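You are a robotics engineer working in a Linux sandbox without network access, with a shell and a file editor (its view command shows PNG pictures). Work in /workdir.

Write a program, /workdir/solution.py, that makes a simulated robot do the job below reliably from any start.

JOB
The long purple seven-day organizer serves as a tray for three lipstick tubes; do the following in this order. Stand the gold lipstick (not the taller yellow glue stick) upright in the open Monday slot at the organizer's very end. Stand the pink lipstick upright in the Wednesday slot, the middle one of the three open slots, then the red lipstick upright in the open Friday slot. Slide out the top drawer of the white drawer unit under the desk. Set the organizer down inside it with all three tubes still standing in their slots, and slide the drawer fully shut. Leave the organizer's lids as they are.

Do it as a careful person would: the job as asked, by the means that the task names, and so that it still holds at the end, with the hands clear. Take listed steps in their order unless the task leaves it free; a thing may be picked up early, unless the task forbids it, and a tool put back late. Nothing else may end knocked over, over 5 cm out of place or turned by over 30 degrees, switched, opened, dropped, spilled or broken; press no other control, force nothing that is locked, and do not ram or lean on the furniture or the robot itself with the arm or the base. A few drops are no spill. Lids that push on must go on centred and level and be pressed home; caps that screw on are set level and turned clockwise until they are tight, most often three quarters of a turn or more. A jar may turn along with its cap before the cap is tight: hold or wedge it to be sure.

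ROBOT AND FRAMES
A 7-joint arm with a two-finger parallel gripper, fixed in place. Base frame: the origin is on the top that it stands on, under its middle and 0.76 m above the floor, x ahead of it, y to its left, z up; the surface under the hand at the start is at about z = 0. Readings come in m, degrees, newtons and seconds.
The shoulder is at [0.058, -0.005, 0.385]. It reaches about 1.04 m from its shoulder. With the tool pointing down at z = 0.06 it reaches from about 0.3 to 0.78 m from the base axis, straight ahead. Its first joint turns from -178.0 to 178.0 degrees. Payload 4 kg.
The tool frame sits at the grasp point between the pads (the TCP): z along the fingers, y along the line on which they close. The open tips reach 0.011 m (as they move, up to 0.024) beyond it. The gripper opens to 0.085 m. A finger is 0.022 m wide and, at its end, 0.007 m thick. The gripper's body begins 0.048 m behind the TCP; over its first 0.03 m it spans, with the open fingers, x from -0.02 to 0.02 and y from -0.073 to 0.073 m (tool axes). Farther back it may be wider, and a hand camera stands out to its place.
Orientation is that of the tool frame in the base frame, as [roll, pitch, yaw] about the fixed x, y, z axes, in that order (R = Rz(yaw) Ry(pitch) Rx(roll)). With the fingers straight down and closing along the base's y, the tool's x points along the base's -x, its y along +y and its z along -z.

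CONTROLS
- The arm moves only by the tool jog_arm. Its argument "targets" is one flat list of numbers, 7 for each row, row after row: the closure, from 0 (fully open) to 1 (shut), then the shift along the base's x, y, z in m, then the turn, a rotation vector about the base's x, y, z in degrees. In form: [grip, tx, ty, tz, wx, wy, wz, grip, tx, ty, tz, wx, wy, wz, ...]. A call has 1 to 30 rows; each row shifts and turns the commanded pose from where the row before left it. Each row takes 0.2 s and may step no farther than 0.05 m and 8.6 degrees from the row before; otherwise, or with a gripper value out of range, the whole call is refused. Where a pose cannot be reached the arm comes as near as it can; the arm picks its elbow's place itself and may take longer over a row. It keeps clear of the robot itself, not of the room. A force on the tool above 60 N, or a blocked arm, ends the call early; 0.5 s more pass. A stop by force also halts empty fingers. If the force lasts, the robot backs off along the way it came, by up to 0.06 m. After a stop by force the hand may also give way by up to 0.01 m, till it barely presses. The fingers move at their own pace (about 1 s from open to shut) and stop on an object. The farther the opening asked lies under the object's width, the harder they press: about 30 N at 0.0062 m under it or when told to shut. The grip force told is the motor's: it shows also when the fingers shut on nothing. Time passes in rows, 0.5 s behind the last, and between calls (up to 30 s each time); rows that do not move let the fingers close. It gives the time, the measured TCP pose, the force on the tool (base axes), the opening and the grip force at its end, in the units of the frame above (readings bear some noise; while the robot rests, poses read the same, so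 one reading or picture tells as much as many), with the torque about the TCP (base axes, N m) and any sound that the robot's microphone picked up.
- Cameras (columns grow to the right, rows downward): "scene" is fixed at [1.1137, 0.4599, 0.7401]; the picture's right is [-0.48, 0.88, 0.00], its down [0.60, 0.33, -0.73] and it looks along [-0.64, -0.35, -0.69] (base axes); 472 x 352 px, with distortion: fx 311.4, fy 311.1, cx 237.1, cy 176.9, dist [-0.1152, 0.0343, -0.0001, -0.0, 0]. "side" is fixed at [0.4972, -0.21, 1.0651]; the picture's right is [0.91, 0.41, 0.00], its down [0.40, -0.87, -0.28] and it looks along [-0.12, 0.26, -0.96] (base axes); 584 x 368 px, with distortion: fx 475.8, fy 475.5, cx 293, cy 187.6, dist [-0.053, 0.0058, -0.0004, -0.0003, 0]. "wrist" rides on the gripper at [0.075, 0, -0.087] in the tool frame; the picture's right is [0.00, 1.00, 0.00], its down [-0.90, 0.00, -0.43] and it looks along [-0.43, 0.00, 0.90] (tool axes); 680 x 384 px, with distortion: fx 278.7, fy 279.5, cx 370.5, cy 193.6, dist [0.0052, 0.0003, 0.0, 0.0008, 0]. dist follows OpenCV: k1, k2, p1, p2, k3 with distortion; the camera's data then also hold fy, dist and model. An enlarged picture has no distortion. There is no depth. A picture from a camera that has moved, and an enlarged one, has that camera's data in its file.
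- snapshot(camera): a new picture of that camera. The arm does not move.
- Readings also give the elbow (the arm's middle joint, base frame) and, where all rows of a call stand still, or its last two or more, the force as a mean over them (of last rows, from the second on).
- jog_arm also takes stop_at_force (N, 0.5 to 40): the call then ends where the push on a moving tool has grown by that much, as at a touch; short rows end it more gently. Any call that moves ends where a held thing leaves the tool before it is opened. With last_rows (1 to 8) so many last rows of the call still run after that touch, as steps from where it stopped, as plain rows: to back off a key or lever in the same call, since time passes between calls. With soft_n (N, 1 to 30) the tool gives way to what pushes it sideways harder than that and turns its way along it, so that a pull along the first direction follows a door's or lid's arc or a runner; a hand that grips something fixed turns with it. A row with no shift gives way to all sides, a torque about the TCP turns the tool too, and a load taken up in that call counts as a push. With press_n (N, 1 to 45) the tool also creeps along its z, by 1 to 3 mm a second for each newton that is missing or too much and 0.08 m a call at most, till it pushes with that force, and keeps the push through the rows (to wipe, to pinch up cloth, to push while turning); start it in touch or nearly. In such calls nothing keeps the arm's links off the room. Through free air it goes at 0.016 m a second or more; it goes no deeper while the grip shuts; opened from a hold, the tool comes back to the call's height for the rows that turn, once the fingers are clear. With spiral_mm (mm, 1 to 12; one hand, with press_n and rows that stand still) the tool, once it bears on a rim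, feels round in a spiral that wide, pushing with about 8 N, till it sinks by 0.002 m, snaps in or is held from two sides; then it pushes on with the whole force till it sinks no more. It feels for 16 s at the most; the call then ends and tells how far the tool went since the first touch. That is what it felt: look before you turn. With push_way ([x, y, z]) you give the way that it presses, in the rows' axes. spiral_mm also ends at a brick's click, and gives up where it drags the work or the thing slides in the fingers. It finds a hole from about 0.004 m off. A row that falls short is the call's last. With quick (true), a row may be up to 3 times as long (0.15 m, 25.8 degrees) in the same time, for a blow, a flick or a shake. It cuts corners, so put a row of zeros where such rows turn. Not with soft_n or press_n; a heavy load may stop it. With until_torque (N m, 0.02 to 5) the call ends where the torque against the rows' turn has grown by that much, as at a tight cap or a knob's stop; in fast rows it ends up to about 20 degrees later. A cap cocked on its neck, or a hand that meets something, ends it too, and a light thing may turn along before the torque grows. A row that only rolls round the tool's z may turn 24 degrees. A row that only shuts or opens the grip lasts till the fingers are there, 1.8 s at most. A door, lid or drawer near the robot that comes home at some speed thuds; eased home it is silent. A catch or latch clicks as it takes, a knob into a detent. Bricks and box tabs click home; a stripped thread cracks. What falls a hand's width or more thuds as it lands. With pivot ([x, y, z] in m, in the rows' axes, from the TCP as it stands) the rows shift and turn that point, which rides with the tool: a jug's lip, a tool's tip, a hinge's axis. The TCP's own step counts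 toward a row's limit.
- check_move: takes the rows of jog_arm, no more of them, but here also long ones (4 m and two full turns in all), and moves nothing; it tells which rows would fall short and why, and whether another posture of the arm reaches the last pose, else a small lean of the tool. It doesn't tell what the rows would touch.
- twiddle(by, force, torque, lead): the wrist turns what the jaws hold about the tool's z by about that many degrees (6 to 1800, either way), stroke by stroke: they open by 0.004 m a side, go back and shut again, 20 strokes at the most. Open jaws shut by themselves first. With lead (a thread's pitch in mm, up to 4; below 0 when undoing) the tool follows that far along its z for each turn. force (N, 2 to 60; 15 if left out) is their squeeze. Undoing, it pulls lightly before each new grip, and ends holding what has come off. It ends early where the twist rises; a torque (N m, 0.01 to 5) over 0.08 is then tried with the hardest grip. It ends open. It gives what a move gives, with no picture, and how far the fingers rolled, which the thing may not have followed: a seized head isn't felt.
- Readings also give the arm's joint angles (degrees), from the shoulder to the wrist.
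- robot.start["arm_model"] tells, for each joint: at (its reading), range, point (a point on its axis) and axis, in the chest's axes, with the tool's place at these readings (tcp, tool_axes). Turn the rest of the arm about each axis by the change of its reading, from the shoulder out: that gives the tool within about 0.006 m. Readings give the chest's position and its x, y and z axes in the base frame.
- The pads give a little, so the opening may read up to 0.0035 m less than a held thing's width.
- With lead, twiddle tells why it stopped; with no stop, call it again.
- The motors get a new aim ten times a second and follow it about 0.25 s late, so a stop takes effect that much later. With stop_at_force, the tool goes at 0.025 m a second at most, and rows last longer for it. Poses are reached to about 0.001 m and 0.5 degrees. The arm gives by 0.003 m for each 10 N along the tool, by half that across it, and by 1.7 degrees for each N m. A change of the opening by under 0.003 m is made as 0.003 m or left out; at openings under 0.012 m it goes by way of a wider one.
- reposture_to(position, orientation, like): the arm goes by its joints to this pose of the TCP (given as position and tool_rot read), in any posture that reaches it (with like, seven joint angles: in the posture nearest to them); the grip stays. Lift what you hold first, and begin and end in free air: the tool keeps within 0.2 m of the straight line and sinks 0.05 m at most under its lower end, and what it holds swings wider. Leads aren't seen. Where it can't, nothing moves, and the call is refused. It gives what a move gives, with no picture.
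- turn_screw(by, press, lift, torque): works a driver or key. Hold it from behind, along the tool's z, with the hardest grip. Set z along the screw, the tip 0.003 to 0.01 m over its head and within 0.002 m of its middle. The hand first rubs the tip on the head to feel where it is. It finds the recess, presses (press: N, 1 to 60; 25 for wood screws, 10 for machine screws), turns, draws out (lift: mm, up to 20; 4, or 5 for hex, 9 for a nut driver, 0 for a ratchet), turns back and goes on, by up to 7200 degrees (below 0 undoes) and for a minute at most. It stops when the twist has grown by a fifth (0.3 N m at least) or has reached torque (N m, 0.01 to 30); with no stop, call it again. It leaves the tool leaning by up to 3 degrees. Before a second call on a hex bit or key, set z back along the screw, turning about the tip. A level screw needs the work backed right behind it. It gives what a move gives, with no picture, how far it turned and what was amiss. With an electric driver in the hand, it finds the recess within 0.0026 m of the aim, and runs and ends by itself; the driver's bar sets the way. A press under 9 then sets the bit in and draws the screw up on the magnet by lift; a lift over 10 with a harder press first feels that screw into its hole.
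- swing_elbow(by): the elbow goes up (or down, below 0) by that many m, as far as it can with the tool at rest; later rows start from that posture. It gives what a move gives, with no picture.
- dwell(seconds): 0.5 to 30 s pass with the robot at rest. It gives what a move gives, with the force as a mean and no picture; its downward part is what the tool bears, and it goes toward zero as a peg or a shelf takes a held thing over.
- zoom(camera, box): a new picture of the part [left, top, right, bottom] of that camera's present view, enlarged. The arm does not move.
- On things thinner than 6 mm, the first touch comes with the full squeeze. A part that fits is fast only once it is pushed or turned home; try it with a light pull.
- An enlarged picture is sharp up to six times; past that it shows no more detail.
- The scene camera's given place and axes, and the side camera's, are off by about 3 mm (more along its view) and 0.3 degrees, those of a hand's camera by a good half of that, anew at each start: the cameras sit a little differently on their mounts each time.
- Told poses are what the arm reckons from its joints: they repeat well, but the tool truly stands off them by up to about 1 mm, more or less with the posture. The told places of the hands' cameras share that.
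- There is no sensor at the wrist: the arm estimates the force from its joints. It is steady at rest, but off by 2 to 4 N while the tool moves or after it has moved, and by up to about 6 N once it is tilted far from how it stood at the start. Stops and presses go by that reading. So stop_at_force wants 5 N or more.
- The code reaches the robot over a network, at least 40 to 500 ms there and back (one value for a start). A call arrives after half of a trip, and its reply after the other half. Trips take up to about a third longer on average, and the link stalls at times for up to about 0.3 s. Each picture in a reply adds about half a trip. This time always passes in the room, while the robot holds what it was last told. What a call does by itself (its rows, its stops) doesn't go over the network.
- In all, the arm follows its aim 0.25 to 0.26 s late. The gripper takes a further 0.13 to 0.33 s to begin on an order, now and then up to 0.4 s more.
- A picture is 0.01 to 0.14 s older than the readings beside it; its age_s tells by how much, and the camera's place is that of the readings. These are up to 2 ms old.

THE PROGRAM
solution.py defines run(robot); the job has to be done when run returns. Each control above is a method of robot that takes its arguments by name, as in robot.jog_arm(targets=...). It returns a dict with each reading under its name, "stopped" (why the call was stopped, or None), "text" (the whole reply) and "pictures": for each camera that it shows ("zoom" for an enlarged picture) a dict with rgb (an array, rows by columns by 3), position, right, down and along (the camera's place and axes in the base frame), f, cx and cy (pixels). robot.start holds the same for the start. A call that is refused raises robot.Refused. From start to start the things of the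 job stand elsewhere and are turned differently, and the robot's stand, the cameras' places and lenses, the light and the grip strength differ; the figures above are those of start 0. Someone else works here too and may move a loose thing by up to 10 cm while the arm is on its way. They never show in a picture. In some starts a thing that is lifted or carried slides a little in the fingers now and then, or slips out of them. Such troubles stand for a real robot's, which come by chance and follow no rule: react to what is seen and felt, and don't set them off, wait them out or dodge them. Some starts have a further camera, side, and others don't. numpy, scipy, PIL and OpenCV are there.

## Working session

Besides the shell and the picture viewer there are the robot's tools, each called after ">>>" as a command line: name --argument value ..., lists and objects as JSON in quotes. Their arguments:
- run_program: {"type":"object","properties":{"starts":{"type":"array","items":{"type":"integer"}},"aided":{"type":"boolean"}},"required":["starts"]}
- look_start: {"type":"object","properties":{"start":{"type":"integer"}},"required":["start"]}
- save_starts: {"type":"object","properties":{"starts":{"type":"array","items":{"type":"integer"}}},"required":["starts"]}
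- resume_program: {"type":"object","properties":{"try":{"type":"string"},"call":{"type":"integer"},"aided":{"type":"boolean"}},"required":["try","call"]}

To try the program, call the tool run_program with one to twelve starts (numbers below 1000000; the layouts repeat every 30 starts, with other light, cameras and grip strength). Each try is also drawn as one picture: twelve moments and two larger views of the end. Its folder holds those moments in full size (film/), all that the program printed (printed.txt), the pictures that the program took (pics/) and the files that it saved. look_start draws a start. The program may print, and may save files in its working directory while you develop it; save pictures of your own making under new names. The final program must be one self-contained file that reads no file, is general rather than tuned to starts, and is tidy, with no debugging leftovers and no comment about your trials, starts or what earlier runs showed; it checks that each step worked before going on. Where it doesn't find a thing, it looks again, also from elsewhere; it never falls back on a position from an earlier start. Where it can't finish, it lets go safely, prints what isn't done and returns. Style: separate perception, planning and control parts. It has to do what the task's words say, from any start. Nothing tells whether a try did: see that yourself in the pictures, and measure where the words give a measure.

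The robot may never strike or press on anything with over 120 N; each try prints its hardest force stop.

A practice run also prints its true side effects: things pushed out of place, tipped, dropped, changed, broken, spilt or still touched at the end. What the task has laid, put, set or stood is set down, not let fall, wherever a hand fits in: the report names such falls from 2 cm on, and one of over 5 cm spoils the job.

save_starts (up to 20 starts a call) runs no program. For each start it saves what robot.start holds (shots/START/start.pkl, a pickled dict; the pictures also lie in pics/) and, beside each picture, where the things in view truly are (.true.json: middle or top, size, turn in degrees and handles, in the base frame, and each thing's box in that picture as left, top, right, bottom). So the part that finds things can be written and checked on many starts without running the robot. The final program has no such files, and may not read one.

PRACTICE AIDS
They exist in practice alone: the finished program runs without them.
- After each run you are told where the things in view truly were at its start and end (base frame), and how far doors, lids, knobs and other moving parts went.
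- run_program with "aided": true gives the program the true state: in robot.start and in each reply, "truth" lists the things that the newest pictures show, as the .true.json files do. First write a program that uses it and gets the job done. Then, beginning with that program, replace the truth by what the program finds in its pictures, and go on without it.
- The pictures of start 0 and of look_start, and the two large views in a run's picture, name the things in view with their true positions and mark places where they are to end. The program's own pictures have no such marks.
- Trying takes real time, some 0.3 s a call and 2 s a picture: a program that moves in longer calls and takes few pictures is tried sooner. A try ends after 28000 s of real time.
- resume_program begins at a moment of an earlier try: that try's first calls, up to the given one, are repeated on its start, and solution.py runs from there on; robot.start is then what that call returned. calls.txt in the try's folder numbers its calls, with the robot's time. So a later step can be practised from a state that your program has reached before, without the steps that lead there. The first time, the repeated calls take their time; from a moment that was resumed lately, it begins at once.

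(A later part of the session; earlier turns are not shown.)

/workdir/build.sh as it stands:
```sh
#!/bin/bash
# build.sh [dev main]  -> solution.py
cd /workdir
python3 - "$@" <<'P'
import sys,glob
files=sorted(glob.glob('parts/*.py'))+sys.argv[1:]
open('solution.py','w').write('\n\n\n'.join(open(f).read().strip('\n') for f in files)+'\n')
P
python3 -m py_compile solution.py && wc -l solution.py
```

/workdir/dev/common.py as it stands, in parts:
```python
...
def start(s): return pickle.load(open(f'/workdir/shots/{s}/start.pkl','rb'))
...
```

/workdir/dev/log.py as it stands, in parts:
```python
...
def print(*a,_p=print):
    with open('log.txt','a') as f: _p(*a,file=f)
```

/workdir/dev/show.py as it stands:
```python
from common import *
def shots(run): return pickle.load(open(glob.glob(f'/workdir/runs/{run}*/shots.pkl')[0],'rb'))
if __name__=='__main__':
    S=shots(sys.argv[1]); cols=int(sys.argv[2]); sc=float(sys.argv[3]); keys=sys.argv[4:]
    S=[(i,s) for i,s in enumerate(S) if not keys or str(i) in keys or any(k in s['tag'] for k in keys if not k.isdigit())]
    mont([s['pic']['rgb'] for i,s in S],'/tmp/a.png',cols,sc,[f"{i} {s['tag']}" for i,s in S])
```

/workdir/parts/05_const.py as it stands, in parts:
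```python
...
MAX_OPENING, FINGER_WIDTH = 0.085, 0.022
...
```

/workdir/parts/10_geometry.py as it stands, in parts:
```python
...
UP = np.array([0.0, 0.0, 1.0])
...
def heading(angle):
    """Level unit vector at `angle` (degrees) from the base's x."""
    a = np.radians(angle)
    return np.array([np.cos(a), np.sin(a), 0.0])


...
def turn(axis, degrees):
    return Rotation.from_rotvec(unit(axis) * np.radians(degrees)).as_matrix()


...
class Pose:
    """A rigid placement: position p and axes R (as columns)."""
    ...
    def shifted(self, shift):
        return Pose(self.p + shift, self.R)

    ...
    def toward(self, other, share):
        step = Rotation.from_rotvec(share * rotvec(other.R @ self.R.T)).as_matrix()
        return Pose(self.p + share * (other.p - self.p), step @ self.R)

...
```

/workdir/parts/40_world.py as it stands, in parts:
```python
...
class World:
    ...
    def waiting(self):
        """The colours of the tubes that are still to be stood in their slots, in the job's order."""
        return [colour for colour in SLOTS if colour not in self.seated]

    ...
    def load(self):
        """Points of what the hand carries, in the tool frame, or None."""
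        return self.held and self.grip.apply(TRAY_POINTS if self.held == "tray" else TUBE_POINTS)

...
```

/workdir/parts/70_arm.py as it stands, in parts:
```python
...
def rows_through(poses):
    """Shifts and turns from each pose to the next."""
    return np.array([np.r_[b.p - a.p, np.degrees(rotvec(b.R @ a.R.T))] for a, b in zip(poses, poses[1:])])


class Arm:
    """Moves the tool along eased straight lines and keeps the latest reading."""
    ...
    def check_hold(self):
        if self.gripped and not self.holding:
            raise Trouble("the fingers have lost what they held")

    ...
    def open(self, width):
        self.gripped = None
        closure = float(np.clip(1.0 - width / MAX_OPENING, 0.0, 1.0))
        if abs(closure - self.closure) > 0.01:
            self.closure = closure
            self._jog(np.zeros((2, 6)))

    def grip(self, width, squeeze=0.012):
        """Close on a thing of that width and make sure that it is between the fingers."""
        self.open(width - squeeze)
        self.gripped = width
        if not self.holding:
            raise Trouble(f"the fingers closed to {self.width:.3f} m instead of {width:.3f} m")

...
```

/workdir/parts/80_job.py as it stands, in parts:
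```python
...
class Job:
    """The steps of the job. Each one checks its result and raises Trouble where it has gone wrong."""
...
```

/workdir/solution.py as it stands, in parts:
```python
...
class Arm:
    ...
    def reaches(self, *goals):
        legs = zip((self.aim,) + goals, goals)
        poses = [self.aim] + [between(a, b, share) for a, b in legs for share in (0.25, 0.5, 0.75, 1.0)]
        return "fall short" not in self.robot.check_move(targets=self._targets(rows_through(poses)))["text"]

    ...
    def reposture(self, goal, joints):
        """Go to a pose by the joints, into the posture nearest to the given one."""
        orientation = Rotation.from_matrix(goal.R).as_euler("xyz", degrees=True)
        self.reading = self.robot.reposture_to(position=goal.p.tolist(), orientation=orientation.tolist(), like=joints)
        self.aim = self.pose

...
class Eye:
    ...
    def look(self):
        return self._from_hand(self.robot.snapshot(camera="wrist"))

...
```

View /workdir/runs/017_start34/film.png

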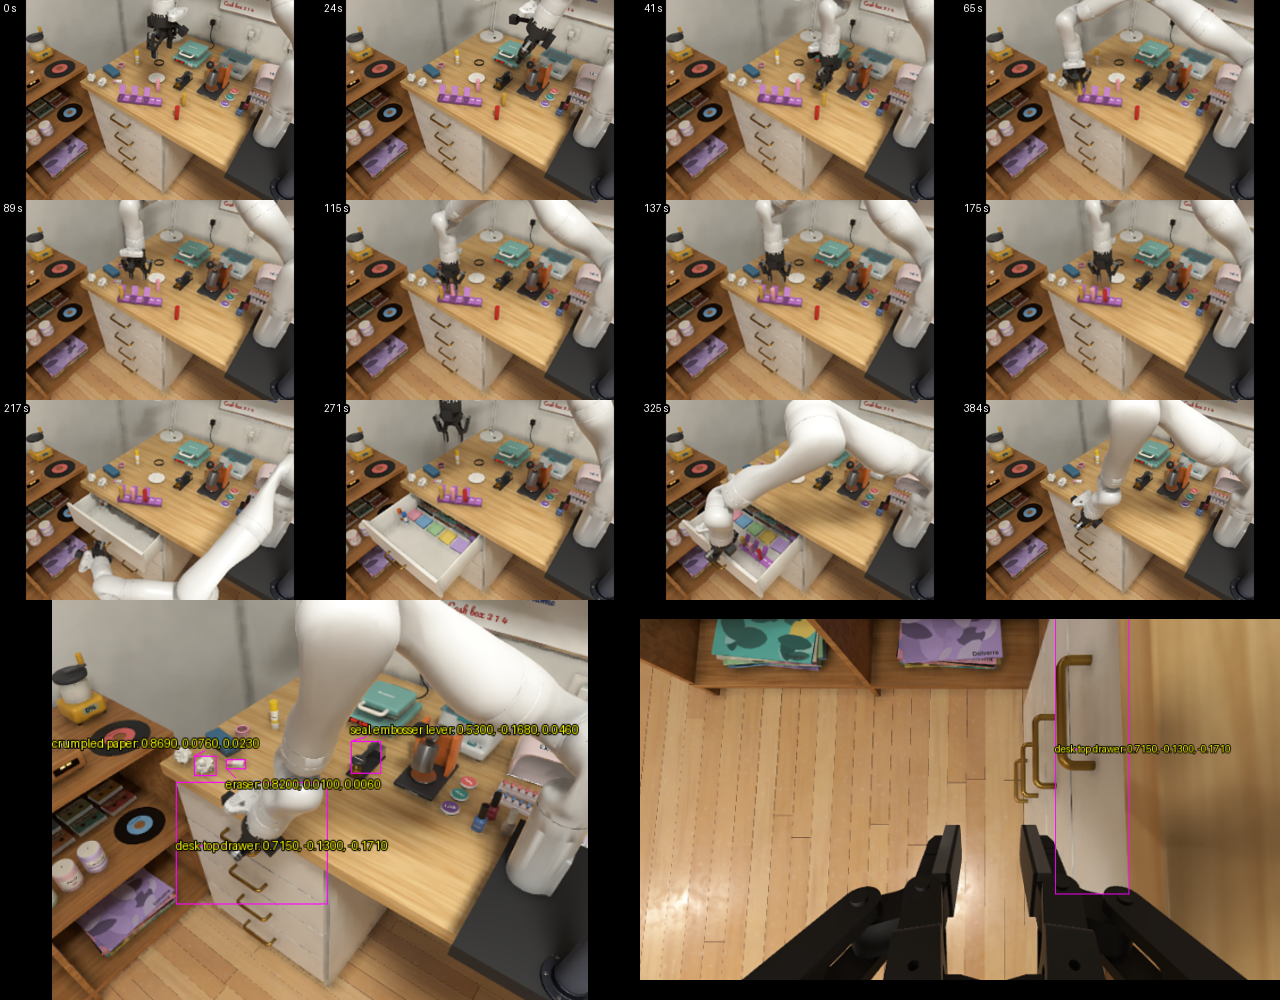

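```bash
cd /workdir && cp solution.py old/solution_017.py && ls runs/017_start34 && cut -c1-70 runs/017_start34/calls.txt | awk '{printf "%s %s %s | ", $1,$2,$3} END{print ""}' | cut -c1-300; head -5 runs/017_start34/calls.txt | cut -c1-300; for s in 34 32; do grep -o "jog_arm\|snapshot\|check_move\|zoom\|reposture_to\|dwell" runs/017_start$s/calls.txt | sed 's/jog_arm/j/;s/snapshot/S/;s/check_move/c/;s/zoom/Z/;s/reposture_to/R/;s/dwell/d/' | tr -d '\n'; echo; done
```

```text
calls.txt
film
film.png
pics
printed.txt
solution.py
1 1.8 s | 2 2.1 s | 3 3.7 s | 4 5.0 s | 5 12.9 s | 6 14.7 s | 7 15.8 s | 8 16.1 s | 9 18.5 s | 10 18.8 s | 11 21.3 s | 12 21.6 s | 13 23.7 s | 14 24.0 s | 15 24.5 s | 16 27.2 s | 17 29.4 s | 18 29.8 s | 19 30.6 s | 20 34.5 s | 21 34.8 s | 22 36.4 s | 23 38.2 s | 24 40.6 s | 25 41.9 s | 26 42.1 s | 2
1 1.8 s jog_arm
2 2.1 s snapshot
3 3.7 s jog_arm
4 5.0 s jog_arm
5 12.9 s reposture_to
jSjjRjjSjSjSSScjjScjScjjjSjjjjScjjjSjSjjSjjjSjcjjjScjjjSjjjjScjjjSjSjjSjjjSjcjjjScjjjSjjjjScjjSjSjjSjjjSjcjjSjjSjjSjjjjjjjjjjjjjjSjjjjjjjjjjjjjjSjSjSjjRcjjSjcjjjSjjjjjjjjjcjjSjjjjjjjjjjjjjjSjjjjjjjjjjjjjjjS
jSjjRjjSjSjSSScjjScjScjjjSjjjjScjjSjSjjSjjjSjcjjScjjjSjjjjScjjSjSjjSjjjSjcjjScjjjSjjjjScjjjSjSjjSjjjSjcjjSjjSjjSjjjjjjjjjjjjjjSjjjjjjjjjjjjjjSjSjjRcjjSjcjjSjjjjjjjjjcjjSjjjjjjjjjjjjjjSjjjjjjjjjjjjjjjS
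```

```bash
cd /workdir && ls runs/017_start34/film; grep -h "slide_drawer\|find_drawer\|read_drawer" runs/016_start31/log.txt | cut -c1-190 | head -24;  grep -h "slide_drawer\|find_drawer\|read_drawer" runs/016_start45/log.txt | cut -c1-190 | head -24
```

```text
00_0s.png
01_24s.png
02_41s.png
03_65s.png
04_89s.png
05_115s.png
06_137s.png
07_175s.png
08_217s.png
09_271s.png
10_325s.png
11_384s.png
171 find_drawer<open_drawer 2 [0.7203, 0.0788, 0.1531] [-180, 0, 77] F [0, -2, 2] w 0.0853 0 [2, 63, -13, 49, 12, 69, 65] 
173 find_drawer<open_drawer 5 [0.7208, 0.0795, 0.2332] [180, 0, 77] F [1, -1, 1] w 0.0853 0 [2, 59, -13, 43, 12, 79, 65] 
175 find_drawer<open_drawer 8 [0.6351, 0.2655, 0.2329] [-180, 0, 86] F [0, -2, 2] w 0.0853 0 [19, 54, -15, 54, 13, 73, 55] 
176 find_drawer<open_drawer 4 [0.635, 0.2659, 0.1526] [-180, 0, 86] F [1, -2, 2] w 0.0853 0 [19, 59, -14, 60, 14, 63, 54] 
181 find_drawer<open_drawer 14 [0.6242, 0.224, 0.1531] [-180, -30, 0] F [0, -1, 1] w 0.0853 0 [44, 46, 24, 103, -14, 7, -18] 
182 find_drawer<open_drawer 6 [0.622, 0.2245, 0.0295] [180, -30, 0] F [-1, -4, 2] w 0.0853 0 [40, 61, 17, 102, -16, -7, -19] 
185 slide_drawer<open_drawer 2 [0.6221, 0.2244, 0.03] [180, -30, 0] F [-1, -2, 2] w 0.03 0 [40, 61, 17, 102, -16, -7, -19] 
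186 slide_drawer<open_drawer 2 [0.6222, 0.2243, 0.0562] [180, -30, 0] F [-2, 0, 1] w 0.03 0 [41, 58, 18, 103, -16, -4, -19] 
189 slide_drawer<open_drawer 9 [0.6745, 0.24, 0.056] [120, -34, 44] F [0, -1, 2] w 0.03 0 [80, 99, 68, 84, -17, 19, -37] 
190 slide_drawer<open_drawer 2 [0.6738, 0.2376, 0.0349] [119, -34, 45] F [0, -1, 2] w 0.03 0 [80, 103, 68, 82, -18, 20, -39] 
192 slide_drawer<open_drawer 8 [0.7143, 0.1891, -0.0948] [119, -34, 45] F [0, 0, 2] w 0.03 0 [72, 119, 72, 66, -21, 21, -49] 
196 slide_drawer<open_drawer 15 [0.7336, 0.1466, -0.136] [120, -34, 45] F [-1, -2, 3] w 0.03 0 [66, 124, 75, 61, -21, 19, -52] 
197 slide_drawer<open_drawer 2 [0.7335, 0.1452, -0.1348] [120, -34, 45] F [-1, -2, 5] w 0.0108 37 [66, 124, 75, 61, -21, 19, -52] 
201 slide_drawer<open_drawer 17 [0.7338, 0.277, -0.1344] [120, -33, 43] F [-6, -14, 10] w 0.0108 37 [60, 121, 82, 30, -16, 48, -57] 
203 slide_drawer<open_drawer 5 [0.7338, 0.2917, -0.1345] [120, -33, 43] F [-7, -14, 10] w 0.0112 37 [58, 121, 82, 24, -16, 52, -58] 
204 slide_drawer<open_drawer 4 [0.7338, 0.2917, -0.1344] [120, -33, 43] F [-3, -3, 5] w 0.0108 37 [58, 121, 82, 24, -15, 52, -58] 
207 slide_drawer<open_drawer 2 [0.7338, 0.2917, -0.1345] [120, -33, 44] F [1, -1, 3] w 0.0296 0 [58, 121, 82, 25, -15, 52, -58] 
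209 slide_drawer<open_drawer 9 [0.7137, 0.337, -0.0943] [120, -34, 44] F [0, -1, 3] w 0.0296 0 [65, 117, 80, 30, -16, 52, -56] 
212 slide_drawer<open_drawer 9 [0.6749, 0.3855, 0.0365] [120, -34, 45] F [0, -2, 1] w 0.0296 0 [78, 104, 76, 51, -17, 48, -44] 
214 read_drawer<slide_drawer 9 [0.6239, 0.3691, 0.0361] [180, -30, 0] F [0, -1, 0] w 0.0296 0 [62, 69, 36, 84, -39, 15, -17] 
215 read_drawer<slide_drawer 2 [0.6255, 0.3692, 0.0279] [180, -30, 0] F [0, -3, 2] w 0.0296 0 [61, 70, 35, 83, -39, 14, -17] 
217 slide_drawer<open_drawer 2 [0.6254, 0.3692, 0.0277] [180, -30, 0] F [0, -3, 2] w 0.0456 0 [61, 70, 35, 83, -39, 14, -17] 
218 slide_drawer<open_drawer 2 [0.6245, 0.3686, 0.0525] [180, -30, 0] F [0, -2, 2] w 0.0456 0 [62, 67, 36, 84, -38, 16, -17] 
220 slide_drawer<open_drawer 5 [0.6362, 0.2725, 0.0527] [-180, -20, 0] F [0, 0, 2] w 0.0456 0 [46, 62, 28, 86, -37, 22, -2] 
173 find_drawer<open_drawer 2 [0.667, 0.0681, 0.1519] [-180, 0, 77] F [1, 0, 0] w 0.0851 0 [4, 55, -5, 67, 4, 58, 68] 
176 find_drawer<open_drawer 7 [0.6735, 0.2411, 0.1538] [180, 0, 88] F [0, 0, 0] w 0.0851 0 [19, 62, -7, 52, 7, 67, 63] 
180 find_drawer<open_drawer 15 [0.574, 0.2236, 0.1536] [-180, -30, 0] F [1, 0, 0] w 0.0851 0 [49, 43, 26, 112, -29, 2, -5] 
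182 find_drawer<open_drawer 6 [0.573, 0.2236, 0.0314] [-180, -30, 0] F [1, 1, -2] w 0.0851 0 [40, 58, 12, 110, -28, -15, -7] 
185 slide_drawer<open_drawer 2 [0.5734, 0.2236, 0.0314] [-180, -30, 0] F [1, 1, -2] w 0.0297 0 [40, 58, 12, 110, -28, -15, -7] 
186 slide_drawer<open_drawer 2 [0.5733, 0.2234, 0.0361] [-180, -30, 0] F [0, 0, -3] w 0.0297 0 [40, 58, 12, 110, -28, -14, -7] 
189 slide_drawer<open_drawer 9 [0.6244, 0.239, 0.037] [119, -34, 45] F [0, -2, -3] w 0.0297 0 [89, 106, 72, 90, -37, 21, -25] 
191 slide_drawer<open_drawer 9 [0.6633, 0.1893, -0.0931] [120, -34, 45] F [1, 1, -2] w 0.0297 0 [81, 123, 74, 76, -42, 21, -35] 
195 slide_drawer<open_drawer 15 [0.6838, 0.1468, -0.135] [120, -34, 45] F [-1, 0, -1] w 0.0297 0 [75, 126, 72, 71, -32, 17, -45] 
197 slide_drawer<open_drawer 2 [0.6835, 0.1461, -0.1345] [120, -34, 45] F [0, -1, 1] w 0.0108 26 [75, 126, 72, 71, -32, 17, -45] 
201 slide_drawer<open_drawer 17 [0.6836, 0.2831, -0.1344] [119, -33, 44] F [-6, -10, 2] w 0.0108 26 [72, 123, 82, 44, -26, 44, -54] 
203 slide_drawer<open_drawer 4 [0.6834, 0.2919, -0.1345] [119, -33, 44] F [-6, -10, 3] w 0.0108 26 [71, 123, 83, 42, -26, 46, -54] 
204 slide_drawer<open_drawer 3 [0.6834, 0.2918, -0.1345] [119, -33, 44] F [-2, -2, -2] w 0.0108 26 [71, 123, 82, 42, -26, 45, -54] 
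206 slide_drawer<open_drawer 2 [0.6835, 0.2918, -0.1345] [119, -33, 44] F [-1, -1, -2] w 0.0297 0 [71, 123, 82, 42, -26, 45, -54] 
208 slide_drawer<open_drawer 9 [0.6634, 0.335, -0.0937] [120, -34, 45] F [2, -1, -1] w 0.0297 0 [76, 119, 82, 46, -27, 47, -51] 
211 slide_drawer<open_drawer 9 [0.6225, 0.3856, 0.0373] [120, -34, 45] F [1, -1, -2] w 0.0297 0 [86, 106, 79, 61, -27, 47, -39] 
213 read_drawer<slide_drawer 9 [0.5728, 0.3678, 0.0373] [-180, -30, 0] F [1, 1, -1] w 0.0297 0 [67, 67, 36, 93, -51, 10, -8] 
214 read_drawer<slide_drawer 2 [0.5739, 0.3684, 0.0282] [180, -30, 0] F [-1, 0, -1] w 0.0297 0 [67, 68, 36, 91, -51, 11, -8] 
216 slide_drawer<open_drawer 2 [0.5741, 0.3685, 0.0287] [180, -30, 0] F [-1, 0, -1] w 0.0455 0 [67, 68, 36, 91, -51, 11, -8] 
218 slide_drawer<open_drawer 2 [0.574, 0.3677, 0.0544] [180, -30, 0] F [1, 0, -2] w 0.0455 0 [69, 66, 39, 92, -51, 14, -7] 
219 slide_drawer<open_drawer 5 [0.5844, 0.2724, 0.0533] [-180, -20, 0] F [2, 0, -1] w 0.0455 0 [50, 59, 29, 96, -49, 16, 8] 
221 slide_drawer<open_drawer 6 [0.5852, 0.2406, -0.0268] [-180, -20, 0] F [0, 0, -1] w 0.0455 0 [39, 66, 14, 96, -50, 3, 15] 
224 slide_drawer<open_drawer 10 [0.5853, 0.2414, -0.066] [-180, -20, 0] F [0, 1, 0] w 0.0455 0 [37, 71, 11, 94, -49, -1, 15] 
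226 slide_drawer<open_drawer 2 [0.5849, 0.2424, -0.0658] [-180, -20, 0] F [1, 3, -1] w 0.0253 26 [37, 71, 11, 94, -49, -1, 14] 
```

View /workdir/runs/017_start34/film/08_217s.png

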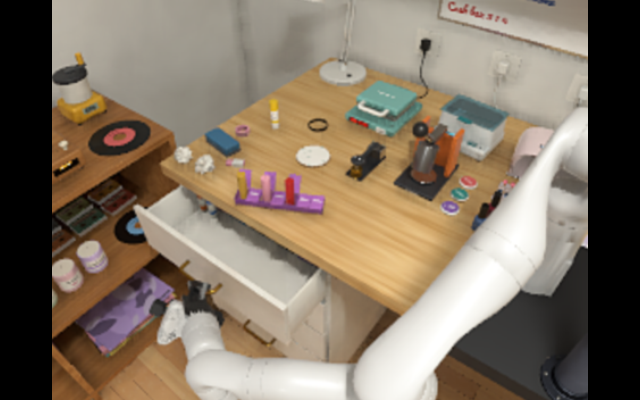

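```bash
cd /workdir && python3 -c "
import pickle,glob
s=pickle.load(open(sorted(glob.glob('shots/*/start.pkl'))[0],'rb'))
print(s['arm_model']); print(s.keys())
import os
for f in sorted(glob.glob('shots/*/start.pkl'),key=lambda f:int(f.split('/')[1])):
    s=pickle.load(open(f,'rb')); print(f.split('/')[1], sorted(s['pictures']), end='; ')
"; grep -h "slide_drawer" runs/016_start*/log.txt | grep "w 0.01" | cut -c1-150 | awk 'NR%3==0' | head -30
```

```text
{'at': [-17.82, 21.44, -46.11, 96.42, 16.33, 69.24, 147.68], 'range': [[-175.0, 175.0], [-126.0, 126.0], [-175.0, 175.0], [2.0, 145.0], [-175.0, 175.0], [-117.0, 117.0], [-175.0, 175.0]], 'point': [[0.06, 0.0, -0.1283], [0.0584, -0.0051, 0.0], [0.1296, -0.0347, 0.1959], [0.2001, -0.0527, 0.3934], [0.3622, 0.0566, 0.3209], [0.4459, 0.1095, 0.2832], [0.4455, 0.1096, 0.1157]], 'axis': [[0.0, 0.0, 1.0], [0.3061, 0.952, 0.0], [-0.3479, 0.1119, -0.9308], [-0.4264, 0.8653, 0.2634], [-0.7908, -0.498, 0.3559], [-0.5327, 0.8463, 0.0006], [0.0017, 0.0003, 1.0]], 'slides': [False, False, False, False, False, False, False], 'tcp': [0.4452, 0.1095, -0.0263], 'tool_axes': [[-1.0, 0.0022, 0.0017], [0.0022, 1.0, -0.0003], [-0.0017, -0.0003, -1.0]]}
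dict_keys(['stopped', 'text', 'time', 'position', 'tool_rot', 'ft_force', 'wrist_torque', 'gripper_width', 'finger_force', 'joint angles', 'elbow', 'chest position', 'chest axes', 'pictures', 'arm_model'])
0 ['scene', 'side', 'wrist']; 1 ['scene', 'side', 'wrist']; 2 ['scene', 'side', 'wrist']; 3 ['scene', 'side', 'wrist']; 4 ['scene', 'side', 'wrist']; 5 ['scene', 'side', 'wrist']; 6 ['scene', 'side', 'wrist']; 7 ['scene', 'side', 'wrist']; 8 ['scene', 'side', 'wrist']; 9 ['scene', 'side', 'wrist']; 10 ['scene', 'side', 'wrist']; 11 ['scene', 'side', 'wrist']; 12 ['scene', 'side', 'wrist']; 13 ['scene', 'side', 'wrist']; 14 ['scene', 'side', 'wrist']; 15 ['scene', 'side', 'wrist']; 16 ['scene', 'side', 'wrist']; 17 ['scene', 'side', 'wrist']; 18 ['scene', 'side', 'wrist']; 19 ['scene', 'side', 'wrist']; 20 ['scene', 'side', 'wrist']; 21 ['scene', 'side', 'wrist']; 22 ['scene', 'side', 'wrist']; 23 ['scene', 'side', 'wrist']; 24 ['scene', 'side', 'wrist']; 25 ['scene', 'side', 'wrist']; 26 ['scene', 'side', 'wrist']; 27 ['scene', 'side', 'wrist']; 28 ['scene', 'side', 'wrist']; 29 ['scene', 'side', 'wrist']; 196 slide_drawer<open_drawer 4 [0.2407, 0.6548, -0.1337] [119, -33, 89] F [5, -7, 7] w 0.0109 32 [99, 109, 0, 35, -98, -66, 92] 
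344 slide_drawer<close_drawer 14 [0.3262, 0.5683, -0.1333] [121, -35, 90] F [-7, 10, 1] w 0.0109 32 [99, 102, 15, 67, 90, 50, -118] 
350 slide_drawer<close_drawer 1 [0.3429, 0.5516, -0.1335] [120, -34, 90] F [-1, 2, -1] w 0.0109 32 [98, 102, 16, 70, 91, 50, -120] 
203 slide_drawer<open_drawer 5 [0.7338, 0.2917, -0.1345] [120, -33, 43] F [-7, -14, 10] w 0.0112 37 [58, 121, 82, 24, -16, 52, -58] 
350 slide_drawer<close_drawer 14 [0.7343, 0.1809, -0.1346] [120, -35, 46] F [-2, 13, 2] w 0.0108 37 [64, 119, 65, 58, 9, 21, -73] 
356 slide_drawer<close_drawer 1 [0.7343, 0.1445, -0.1348] [120, -35, 46] F [0, 0, 2] w 0.0108 36 [65, 121, 67, 63, 8, 15, -75] 
193 slide_drawer<open_drawer 5 [0.6838, 0.2928, -0.1337] [119, -33, 44] F [-7, -20, 13] w 0.0112 28 [70, 123, 81, 40, -23, 47, -56] 
340 slide_drawer<close_drawer 14 [0.6824, 0.1866, -0.1344] [120, -35, 46] F [0, 16, 0] w 0.0108 27 [74, 121, 66, 68, -4, 17, -68] 
347 slide_drawer<close_drawer 1 [0.6825, 0.1457, -0.1349] [120, -36, 46] F [0, -2, 1] w 0.0108 27 [74, 123, 66, 74, -5, 10, -69] 
203 slide_drawer<open_drawer 4 [0.6834, 0.2919, -0.1345] [119, -33, 44] F [-6, -10, 3] w 0.0108 26 [71, 123, 83, 42, -26, 46, -54] 
349 slide_drawer<close_drawer 15 [0.6843, 0.1745, -0.1352] [120, -35, 46] F [1, 8, -3] w 0.0108 26 [74, 121, 65, 68, -3, 17, -68] 
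356 slide_drawer<close_drawer 1 [0.6841, 0.1452, -0.1352] [120, -36, 46] F [2, 0, -1] w 0.0108 27 [74, 123, 66, 73, -4, 11, -69] 
```

```bash
cd /workdir && ls runs/017_start34/pics | grep -c side; for s in 50 53 47 32 52; do ls runs/017_start$s/pics | grep -c side; done; ls runs; ls runs/008_start6; head -c 2500 runs/008_start6/printed.txt; grep -l -i "left the tool\|leaves\|lost\|slip" runs/*/printed.txt runs/*/log.txt 2>/dev/null
```

```text
4
4
4
4
4
4
003_start0
004_start1
005_start1
006_start1
007_start1
007_start21
007_start4
008_start0
008_start15
008_start17
008_start2
008_start20
008_start22
008_start24
008_start3
008_start6
008_start8
009_start0
010_start1
010_start14
010_start17
010_start21
010_start23
010_start25
010_start6
010_start8
011_start1
012_start1
012_start21
012_start3
012_start6
013_start1
014_start1
015_start1
016_start21
016_start31
016_start38
016_start45
017_start32
017_start34
017_start47
017_start50
017_start52
017_start53
calls.txt
film
film.png
log.txt
pics
printed.txt
shots.pkl
solution.py
runs/008_start3/log.txt
```

```bash
cd /workdir && python3 -c "
import pickle,glob
for f in sorted(glob.glob('shots/*/start.pkl'),key=lambda f:int(f.split('/')[1])):
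    s=pickle.load(open(f,'rb')); print(f.split('/')[1], s['position'], end='; ')
"; echo; head -3 runs/016_start31/log.txt | cut -c1-200; cat dev/viz.py dev/sh.py
```

```text
0 [0.4453, 0.1096, 0.3584]; 1 [0.5032, -0.2013, 0.3219]; 2 [0.4864, -0.2427, 0.3063]; 3 [0.5211, -0.1576, 0.2855]; 4 [0.5277, -0.1294, 0.3499]; 5 [0.5389, 0.2055, 0.2869]; 6 [0.4568, 0.166, 0.2934]; 7 [0.4886, -0.2397, 0.3119]; 8 [0.2557, 0.3551, 0.3208]; 9 [0.5267, 0.1338, 0.3462]; 10 [0.5367, -0.0856, 0.2646]; 11 [0.4916, 0.0962, 0.3302]; 12 [0.5424, -0.032, 0.2807]; 13 [0.4505, 0.0922, 0.3606]; 14 [0.2992, 0.2965, 0.2579]; 15 [0.5886, 0.069, 0.2577]; 16 [0.4379, 0.321, 0.275]; 17 [0.4489, 0.1, 0.3605]; 18 [0.4621, -0.2444, 0.2594]; 19 [0.5409, 0.1907, 0.2663]; 20 [0.5367, 0.0898, 0.3356]; 21 [0.5103, 0.1862, 0.3307]; 22 [0.5108, -0.1844, 0.2759]; 23 [0.5385, 0.0715, 0.255]; 24 [0.2936, 0.4142, 0.2579]; 25 [0.4657, 0.3024, 0.3313]; 26 [0.5251, 0.0802, 0.3301]; 27 [0.4766, -0.262, 0.3606]; 28 [0.498, -0.2168, 0.3132]; 29 [0.4644, 0.2818, 0.3471]; 
2 survey 2 [0.4157, 0.1832, 0.3343] [180, 0, 180] F [0, -1, 0] w 0.0204 0 [-2, 21, -39, 100, 15, 64, 138] 
    find_tray  ([726.1, 78.6, -0.6] y-13.8 t0.0) 0.3s
4 straighten<survey 2 [0.4154, 0.1828, 0.3507] [180, 0, 180] F [0, -1, 1] w 0.0204 0 [-2, 20, -40, 98, 14, 67, 139] 
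from show import *
load_parts(globals())
def mkview(sh):
    p=sh['pic']; hand=(Pose(sh['p'],sh['R']),sh['width']) if np.linalg.norm(p['position']-sh['p'])<0.15 else None
    return View(p,hand)
def draw(v,items,scale=2,crop=None,fingers=False):
    im=cv2.resize(v.rgb.astype(np.uint8),None,fx=scale,fy=scale,interpolation=cv2.INTER_CUBIC)
    if fingers:
        cs,_=cv2.findContours(cv2.resize(v.fingers.astype(np.uint8),None,fx=scale,fy=scale,interpolation=cv2.INTER_NEAREST),cv2.RETR_LIST,cv2.CHAIN_APPROX_NONE); cv2.drawContours(im,cs,-1,(0,255,255),1)
    for shape,pose,col in items:
        P,N=outline(v,shape,pose,2.0)
        for u in (v.project(pose.apply(P))+0.5)*scale-0.5:
            if 0<=u[0]<im.shape[1]-1 and 0<=u[1]<im.shape[0]-1: im[int(round(u[1])),int(round(u[0]))]=col
    if crop is not None:
        c=(v.project(crop[0])*scale).astype(int); w,h=crop[1:]
        x=int(np.clip(c[0]-w//2,0,max(0,im.shape[1]-w))); y=int(np.clip(c[1]-h//2,0,max(0,im.shape[0]-h))); im=im[y:y+h,x:x+w]
    return np.ascontiguousarray(im)
def true_org(sh):
    for t in sh['truth']:
        if t['name']=='pill organizer': return level_pose(*t['centre'][:2],t['centre'][2]-0.01,t['yaw'])
def true_tubes(sh): return [np.array(t['centre'])-[0,0,0.033] for t in sh['truth'] if t['name']=='lipstick']
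RUNS=[os.path.basename(r) for r in sorted(glob.glob('/workdir/runs/00[78]_*'))]
def shots(run): return pickle.load(open(f'/workdir/runs/{run}/shots.pkl','rb'))
OFF={'007_start1':[-1,.7,3.6],'007_start21':[-3.3,-.7,.7],'007_start4':[-1.2,-2.2,-.7],'008_start0':[1,-.4,1.7],'008_start15':[0,-.1,3.1],'008_start17':[.6,-.1,0],'008_start2':[-2.1,2.2,1.8],'008_start22':[.2,.1,.1],'008_start24':[.2,-.9,2.3],'008_start3':[.7,.7,-2.5],'008_start8':[-1.2,-1,.6]}
def calview(run,sh):
    p=dict(sh['pic'])
    if np.linalg.norm(p['position']-sh['p'])<0.15: p['position']=p['position']-sh['R']@np.array(OFF.get(run,[0,0,0]))*1e-3
    return mkview(dict(sh,pic=p))
def cost(views,shape,pose,col):
    c=[]
    for v in views:
        P,N=outline(v,shape,pose); o,w=find_edges(v,col,v.project(pose.apply(P)),N,3,v.fingers)
        c+=list(np.minimum(np.abs(o[w>0]),2.5)**2)
    return np.mean(c) if c else 0
def nshots(run):
    S=pickle.load(open(glob.glob(f'/workdir/runs/{run}*/shots.pkl')[0],'rb'))
    for s in S:
        if 'png' in s['pic']: s['pic']['rgb']=cv2.imdecode(s['pic'].pop('png'),1)
    return S
def nview(sh):
    p=dict(sh['pic']); p['position']=p['position']-sh['R']@sh['off']
    return View(p,(Pose(sh['p'],sh['R']),sh['width']))
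from viz import *
S=nshots(sys.argv[1]); cols=int(sys.argv[2]); sc=float(sys.argv[3]); keys=sys.argv[4:]
S=[(i,s) for i,s in enumerate(S) if not keys or str(i) in keys or any(k in s['tag'] for k in keys if not k.isdigit())]
mont([s['pic']['rgb'] for i,s in S],'/tmp/a.png',cols,sc,[f"{i} {s['tag']}" for i,s in S])
```

```bash
cd /workdir && cat runs/008_start6/printed.txt | head; grep -n "" runs/008_start6/log.txt | cut -c1-220 | head -50; echo; grep -n -i -B8 -A3 "left the tool\|leaves\|lost\|slip" runs/008_start3/log.txt | cut -c1-260 | head -40
```

```text
1:over 4.5 [0.595, 0.0705, 0.2987] [-179.9, 0.1, 89.9] F [1.4, 0.3, -0.3] w 0.0852 0.0 [0, 37, -14, 75, 9, 69, 76] None [] [0.0]
2:  over [([0.49, -0.05, 0.033], 0), ([0.65, -0.06, 0.033], 0), ([0.47, 0.04, 0.033], 0)] [0.735, 0.033, 0.01] -108.0 0 [0, 0, 0, 125, 125]
3:  over [([0.49, -0.05, 0.033], 0), ([0.65, -0.06, 0.033], 0), ([0.47, 0.04, 0.033], 0)] [0.735, 0.033, 0.01] -108.0 0 [0, 0, 0, 125, 125]
4:  gold high [([0.49, -0.05, 0.033], 0), ([0.65, -0.06, 0.033], 0), ([0.47, 0.04, 0.033], 0)] [0.735, 0.033, 0.01] -108.0 0 [0, 0, 0, 125, 125, 0]
5:  gold hover [([0.49, -0.05, 0.033], 0), ([0.65, -0.06, 0.033], 0), ([0.47, 0.04, 0.033], 0)] [0.735, 0.033, 0.01] -108.0 0 [0, 0, 0, 125, 125, 0]
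6:down 9.8 [0.4905, -0.0503, 0.0553] [-180.0, 0.2, 89.9] F [0.2, -0.6, 0.7] w 0.0552 0.0 [-12, 50, -8, 109, 16, 22, 82] None [] [0.0]
7:  gold around [([0.49, -0.05, 0.033], 0), ([0.65, -0.06, 0.033], 0), ([0.47, 0.04, 0.033], 0)] [0.735, 0.033, 0.01] -108.0 0 [0, 0, 0, 125, 125, 0]
8:grip 11.7 [0.4906, -0.0501, 0.0558] [179.9, 0.2, 89.9] F [0.3, -0.6, 1.1] w 0.0216 38.0 [-12, 50, -8, 109, 16, 22, 82] None [] [0.0]
9:lift 13.5 [0.4904, -0.0496, 0.1513] [179.9, 0.2, 89.9] F [0.7, 1.0, 1.3] w 0.0176 1.1 [-14, 38, -11, 108, 12, 35, 85] None [] [0.0]
10:  gold held [([0.526, -0.05, 0.027], 64), ([0.65, -0.06, 0.033], 0), ([0.47, 0.04, 0.033], 0)] [0.735, 0.033, 0.01] -108.0 0 [0, 0, 0, 125, 125, 0]
11:  gold above [([0.57, -0.053, 0.011], 90), ([0.65, -0.06, 0.033], 0), ([0.47, 0.04, 0.033], 0)] [0.735, 0.033, 0.01] -108.0 0 [0, 0, 0, 125, 125, 0]
12:  gold near [([0.57, -0.052, 0.011], 90), ([0.65, -0.06, 0.033], 0), ([0.47, 0.04, 0.033], 0)] [0.735, 0.033, 0.01] -108.0 0 [0, 0, 0, 125, 125, 0, 125]
13:set 22.9 [0.7639, 0.1208, 0.0528] [180.0, -0.2, -18.0] F [-0.1, -0.5, 0.9] w 0.0 21.5 [13, 80, 16, 28, -17, 73, -23] None [] [0.0]
14:  gold in [([0.57, -0.052, 0.011], 90), ([0.65, -0.06, 0.033], 0), ([0.47, 0.04, 0.033], 0)] [0.735, 0.033, 0.01] -108.0 0 [0, 0, 0, 125, 125, 0, 125]
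15:free 24.7 [0.7638, 0.1208, 0.0526] [180.0, -0.2, -18.0] F [-0.2, -0.4, 1.0] w 0.038 0.1 [13, 80, 16, 28, -17, 73, -23] None [] [0.0]
16:  gold placed [([0.57, -0.052, 0.011], 90), ([0.65, -0.06, 0.033], 0), ([0.47, 0.04, 0.033], 0)] [0.735, 0.033, 0.01] -108.0 0 [0, 0, 0, 125, 125, 0, 125]
17:  pink high [([0.57, -0.052, 0.011], 90), ([0.65, -0.06, 0.033], 0), ([0.47, 0.04, 0.033], 0)] [0.735, 0.033, 0.01] -108.0 0 [0, 0, 0, 125, 125, 0, 125]
18:  pink hover [([0.57, -0.052, 0.011], 90), ([0.65, -0.06, 0.033], 0), ([0.47, 0.04, 0.033], 0)] [0.735, 0.033, 0.01] -108.0 0 [0, 0, 0, 125, 125, 0, 125]
19:down 33.7 [0.6499, -0.0601, 0.0563] [-180.0, 0.1, 90.2] F [0.6, 1.6, 0.2] w 0.0548 0.1 [-8, 62, -5, 73, 6, 46, 92] None [] [0.0]
20:  pink around [([0.57, -0.052, 0.011], 90), ([0.65, -0.06, 0.033], 0), ([0.47, 0.04, 0.033], 0)] [0.735, 0.033, 0.01] -108.0 0 [0, 0, 0, 125, 125, 0, 125]
21:grip 35.6 [0.6497, -0.0602, 0.056] [-180.0, 0.1, 90.2] F [0.7, 1.6, 0.4] w 0.0216 37.7 [-8, 62, -5, 73, 6, 45, 92] None [] [0.0]
22:lift 37.4 [0.6503, -0.0602, 0.1494] [179.9, 0.0, 90.1] F [1.6, -1.0, -0.5] w 0.0216 37.8 [-9, 53, -6, 72, 6, 55, 92] None [] [0.0]
23:  pink held [([0.57, -0.052, 0.011], 90), ([0.65, -0.06, 0.126], 0), ([0.47, 0.04, 0.033], 0)] [0.735, 0.033, 0.01] -108.0 0 [0, 0, 0, 125, 125, 0, 125]
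24:  pink above [([0.57, -0.052, 0.011], 90), ([0.744, 0.063, 0.127], 0), ([0.47, 0.04, 0.033], 0)] [0.735, 0.033, 0.01] -108.0 0 [0, 0, 0, 125, 125, 0, 125]
25:  pink near [([0.57, -0.052, 0.011], 90), ([0.744, 0.063, 0.068], 0), ([0.47, 0.04, 0.033], 0)] [0.735, 0.033, 0.01] -108.0 0 [0, 0, 0, 125, 125, 0, 125]
26:set 47.1 [0.7459, 0.0628, 0.0597] [180.0, 0.1, -18.1] F [-0.4, 1.2, 1.3] w 0.0216 37.6 [11, 74, 18, 42, -19, 66, -16] stopped in row 14: the force on the tool changed by as much as was asked; the commanded pose now li
27:  pink in [([0.57, -0.052, 0.011], 90), ([0.746, 0.063, 0.037], 0), ([0.47, 0.04, 0.033], 0)] [0.735, 0.033, 0.01] -108.0 0 [0, 0, 0, 125, 125, 0, 125]
28:free 48.7 [0.7448, 0.0627, 0.0599] [180.0, 0.1, -18.1] F [0.5, 0.2, 0.9] w 0.0384 0.0 [11, 74, 18, 42, -19, 66, -16] None [] [0.0]
29:  pink placed [([0.57, -0.052, 0.011], 90), ([0.745, 0.063, 0.037], 0), ([0.47, 0.04, 0.033], 0)] [0.735, 0.033, 0.01] -108.0 0 [0, 0, 0, 125, 125, 0, 125]
30:  red high [([0.57, -0.052, 0.011], 90), ([0.745, 0.063, 0.037], 0), ([0.47, 0.04, 0.033], 0)] [0.735, 0.033, 0.01] -108.0 0 [0, 0, 0, 125, 125, 0, 125]
31:  red hover [([0.57, -0.052, 0.011], 90), ([0.745, 0.063, 0.037], 0), ([0.47, 0.04, 0.033], 0)] [0.735, 0.033, 0.01] -108.0 0 [0, 0, 0, 125, 125, 0, 125]
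32:down 57.5 [0.4696, 0.0404, 0.0545] [179.8, 0.1, 89.7] F [2.3, -0.2, 2.5] w 0.0552 0.1 [2, 49, -5, 114, 12, 18, 72] None [] [0.0]
33:  red around [([0.57, -0.052, 0.011], 90), ([0.745, 0.063, 0.037], 0), ([0.47, 0.04, 0.033], 0)] [0.735, 0.033, 0.01] -108.0 0 [0, 0, 0, 125, 125, 0, 125]
34:grip 59.4 [0.4697, 0.0403, 0.0549] [179.8, 0.1, 89.7] F [2.3, -0.2, 2.6] w 0.0216 37.6 [2, 49, -5, 114, 12, 18, 72] None [] [0.0]
35:lift 61.2 [0.4702, 0.0396, 0.1508] [-179.9, -0.1, 90.1] F [2.5, -1.0, 0.4] w 0.0216 37.7 [-1, 36, -8, 112, 9, 32, 76] None [] [0.0]
36:  red held [([0.57, -0.052, 0.011], 90), ([0.745, 0.063, 0.037], 0), ([0.47, 0.039, 0.129], 0)] [0.735, 0.033, 0.01] -108.0 0 [0, 0, 0, 125, 125, 0, 125]
37:  red above [([0.57, -0.052, 0.011], 90), ([0.745, 0.063, 0.037], 0), ([0.726, 0.004, 0.128], 0)] [0.735, 0.033, 0.01] -108.0 0 [0, 0, 0, 125, 125, 0, 125]
38:  red near [([0.57, -0.052, 0.011], 90), ([0.745, 0.063, 0.037], 0), ([0.724, 0.004, 0.067], 0)] [0.735, 0.033, 0.01] -108.0 0 [0, 0, 0, 125, 125, 0, 125]
39:set 71.5 [0.7272, 0.0041, 0.0585] [180.0, 0.1, -18.2] F [2.0, 0.6, 1.6] w 0.0216 38.0 [7, 71, 18, 50, -20, 61, -9] stopped in row 14: the force on the tool changed by as much as was asked; the commanded pose now lies 
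40:  red in [([0.57, -0.052, 0.011], 90), ([0.745, 0.063, 0.037], 0), ([0.727, 0.004, 0.037], 0)] [0.735, 0.033, 0.01] -107.0 0 [0, 0, 0, 125, 125, 0, 125]
41:free 74.0 [0.7252, 0.0038, 0.0571] [180.0, 0.1, -18.2] F [2.5, 0.6, 1.9] w 0.0384 0.1 [7, 71, 18, 51, -20, 61, -9] None [] [0.0]
42:  red placed [([0.57, -0.052, 0.011], 90), ([0.745, 0.063, 0.037], 0), ([0.726, 0.004, 0.037], 0)] [0.735, 0.033, 0.01] -107.0 0 [0, 0, 0, 125, 125, 0, 125]
43:  front1 [([0.57, -0.052, 0.011], 90), ([0.745, 0.063, 0.037], 0), ([0.726, 0.004, 0.037], 0)] [0.735, 0.033, 0.01] -107.0 0 [0, 0, 0, 125, 125, 0, 125]
44:  front2 [([0.57, -0.052, 0.011], 90), ([0.745, 0.063, 0.037], 0), ([0.726, 0.004, 0.037], 0)] [0.735, 0.033, 0.01] -107.0 0 [0, 0, 0, 125, 125, 0, 125]
45:pre0 86.7 [0.6652, 0.2691, 0.0285] [119.8, -34.1, 44.6] F [-1.3, -2.9, 4.1] w 0.03 0.0 [80, 100, 65, 78, -6, 24, -50] None [] [0.0]
46:pre 88.3 [0.7135, 0.1864, -0.0937] [119.2, -34.3, 44.9] F [-1.0, 0.3, 3.3] w 0.03 0.0 [71, 117, 68, 66, -9, 20, -58] None [] [0.0]
47:  prehandle [([0.57, -0.052, 0.011], 90), ([0.745, 0.063, 0.037], 0), ([0.726, 0.004, 0.037], 0)] [0.735, 0.033, 0.01] -107.0 0 [0, 0, 0, 125, 125, 0, 125]
48:at 91.7 [0.7337, 0.144, -0.1335] [119.9, -34.0, 44.6] F [-0.4, -1.7, 4.1] w 0.03 0.0 [65, 122, 71, 62, -9, 18, -60] None [] [0.0]
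49:shut 93.5 [0.7334, 0.1458, -0.1351] [120.1, -34.0, 44.7] F [-0.2, 1.0, 3.7] w 0.0108 37.6 [65, 122, 70, 62, -9, 18, -60] None [] [-0.0]
50:slid 97.7 [0.7337, 0.2783, -0.1352] [119.4, -33.0, 43.6] F [-6.3, -15.0, 8.4] w 0.0112 37.8 [60, 120, 76, 29, -9, 48, -60] None [] [0.1318]

64-  inside [([0.486, 0.08, 0.037], 0), ([0.542, 0.057, 0.037], 0), ([0.601, 0.033, 0.037], 0)] [0.572, 0.045, 0.01] -22.0 0 [125, 125, 0, 125, 0, 0, 0]
65-  inside [([0.486, 0.08, 0.037], 0), ([0.542, 0.057, 0.037], 0), ([0.601, 0.033, 0.037], 0)] [0.572, 0.045, 0.01] -22.0 0 [125, 125, 0, 125, 0, 0, 0]
66-  org high [([0.486, 0.08, 0.037], 0), ([0.542, 0.057, 0.037], 0), ([0.601, 0.033, 0.037], 0)] [0.572, 0.045, 0.01] -22.0 0 [125, 125, 0, 125, 0, 0, 0]
67-  org hover [([0.486, 0.08, 0.037], 0), ([0.542, 0.057, 0.037], 0), ([0.601, 0.033, 0.037], 0)] [0.572, 0.045, 0.01] -22.0 0 [125, 125, 0, 125, 0, 0, 0]
68-org at 122.7 [0.571, 0.0437, 0.0241] [-179.8, 0.0, -21.8] F [2.5, 0.6, 1.1] w 0.0661 0.0 [14, 59, 14, 93, -24, 32, -6] None [] [0.308]
69-  org around [([0.486, 0.08, 0.037], 0), ([0.542, 0.057, 0.037], 0), ([0.601, 0.033, 0.037], 0)] [0.572, 0.045, 0.01] -22.0 0 [125, 125, 0, 125, 0, 0, 0]
70-org grip 125.2 [0.5713, 0.0439, 0.0244] [-179.7, -0.1, -21.8] F [1.8, -0.3, 0.4] w 0.0455 37.4 [14, 59, 14, 93, -24, 32, -6] None [] [0.308]
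71-  org grip [([0.487, 0.08, 0.037], 0), ([0.542, 0.057, 0.037], 0), ([0.601, 0.034, 0.037], 0)] [0.572, 0.046, 0.01] -22.0 0 [125, 125, 0, 125, 0, 0, 0]
72:org lift 127.1 [0.5715, 0.0433, 0.0548] [-179.7, -0.1, -21.8] F [1.3, -0.7, -1.3] w 0.0311 0.6 [14, 55, 16, 93, -23, 35, -7] stopped in row 6: the held thing left the tool; the commanded pose is now the measured one ['stopped in row 6: the held thing left t
73-  org lift [([0.488, 0.083, 0.037], 0), ([0.545, 0.063, 0.037], 0), ([0.605, 0.042, 0.037], 0)] [0.576, 0.052, 0.01] -19.0 0 [125, 125, 0, 125, 23, 0, 0]
74-  org liftz [([0.491, 0.087, 0.037], 0), ([0.547, 0.065, 0.037], 0), ([0.607, 0.042, 0.037], 0)] [0.578, 0.054, 0.01] -21.0 0 [125, 125, 0, 125, 29, 0, 0]
75-  org carry [([0.514, 0.34, -0.196], 90), ([0.576, 0.357, -0.196], 90), ([0.668, 0.309, -0.196], 90)] [0.567, 0.25, 0.008] 0.0 93 [125, 116, 0, 115, 0, 0, 0]
76:org low 134.1 [0.5662, 0.2646, -0.066] [179.9, 0.0, 0.1] F [1.1, -1.3, 2.0] w 0.0 27.2 [33, 73, 11, 75, -19, 34, -14] stopped in row 10: the held thing left the tool; the commanded pose is now the measured one ['heard: thud', 'stopped in row 10: the held th
77-  org low [([0.514, 0.34, -0.196], 90), ([0.576, 0.357, -0.196], 90), ([0.668, 0.309, -0.196], 90)] [0.568, 0.227, -0.196] -1.0 0 [111, 117, 0, 115, 0, 0, 0]
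78-org set 139.9 [0.566, 0.2648, -0.1355] [179.9, 0.0, 0.1] F [2.2, -0.3, 0.7] w 0.0 27.1 [33, 82, 10, 69, -20, 31, -14] None [] [0.308]
79-  org set [([0.514, 0.34, -0.196], 90), ([0.576, 0.357, -0.196], 90), ([0.668, 0.309, -0.196], 90)] [0.568, 0.227, -0.196] -1.0 0 [111, 117, 0, 115, 0, 0, 0]
```

```bash
cd /workdir && python3 - <<'P'
import pickle,glob
T={}
for f in glob.glob('shots/*/start.pkl'):
    s=pickle.load(open(f,'rb')); T[int(f.split('/')[1])]=s['position']
open('dev/starts.py','w').write('START_AT='+repr(dict(sorted(T.items())))+'\n')
P
cat > dev/fault.py <<'P'
_run0=run
def run(robot):
    import inspect
    p=np.array(robot.start['position']); key=min(START_AT,key=lambda k:np.linalg.norm(p-START_AT[k]))
    faults=list(FAULTS.get(key,[])) if np.linalg.norm(p-START_AT[key])<0.002 else []
    st={}; counts={}
    oi=Job.__init__
    def init(self,r): oi(self,r); st['job']=self
    Job.__init__=init
    def drop(job,way=0,tilt=0,up=0.0,shift=0.0,catch=True):
        arm=job.arm; c=arm.closure; here=arm.pose
        there=Pose(here.p+up*UP+shift*heading(way),turn(heading(way+90),tilt)@here.R if tilt else here.R)
        def rows(a,b,cl):
            r=rows_through([a.toward(b,s) for s in np.linspace(0,1,7)]); return [float(v) for x in r for v in (cl,*x)]
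        if tilt or up or shift: robot.jog_arm(targets=rows(here,there,c))
        o=max(0.0,1-(arm.width+0.014)/MAX_OPENING)
        robot.jog_arm(targets=[o,0,0,0,0,0,0]*3)
        top=here.shifted(0.04*UP)
        robot.jog_arm(targets=rows(there,top,o))
        arm.reading=robot.jog_arm(targets=[c,0,0,0,0,0,0]*2); arm.aim=arm.pose
        arm.check_hold()
    def move(job,what,dx,dy,dyaw=0):
        w=job.world
        if what=='tray': w.tray=Pose(w.tray.p+[dx,dy,0],turn(UP,dyaw)@w.tray.R)
        else: w.loose[what]=w.loose[what].shifted([dx,dy,0])
    def slide(job,along,swing):
        w=job.world; pads=np.array([0,0,0.008])
        g=Pose(pads,turn([0,1,0],swing))@w.grip.shifted(-pads); w.grip=g.shifted(along*g.R[:,2])
    acts=dict(drop=drop,move=move,slide=slide)
    def fire(tag):
        job=st['job']; w=job.world
        tag=(tag,w.held or (w.waiting()+['tray'])[0]); counts[tag]=counts.get(tag,0)+1
        for f in list(faults):
            if f[0]==tag+(counts[tag],):
                faults.remove(f); print('FAULT',f); acts[f[1]](job,*f[2:])
    og=Arm.go
    def go(self,*a,**k):
        og(self,*a,**k)
        names=[f.function for f in inspect.stack(0)[1:4]]
        fire(names[0] if names[0]!='travel' else 'travel<'+(names[1] if names[1]!='look_from' else names[2]))
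    Arm.go=go
    for n in ('take_tube','insert_tube','take_tray','open_drawer','set_tray_down','calibrate'):
        def mk(n,f):
            def g(self,*a): fire('>'+n); return f(self,*a)
            return g
        setattr(Job,n,mk(n,getattr(Job,n)))
    _run0(robot)
    if faults: print('UNUSED',faults)
P
cat > dev/f1.py <<'P'
FAULTS={
 0:[(('take_tube','gold',3),'drop',0,30,-0.015),(('take_tray','tray',3),'drop')],
 1:[(('take_tube','pink',3),'drop',170,30,-0.015)],
 2:[(('take_tube','red',3),'drop',-60,30,-0.015),(('travel<set_tray_down','tray',3),'drop')],
 4:[(('take_tube','gold',3),'drop'),(('hover_over_slot','pink',1),'drop')],
 9:[(('>take_tube','gold',1),'move','gold',0.07,0.05),(('>insert_tube','pink',1),'move','tray',-0.06,-0.06,15),(('>take_tray','tray',1),'move','tray',0.05,-0.08,-20),(('>insert_tube','red',1),'slide',0.008,10)],
}
P
./build.sh dev/starts.py dev/f1.py dev/wrap.py dev/fault.py
```

```text
1719 solution.py
```

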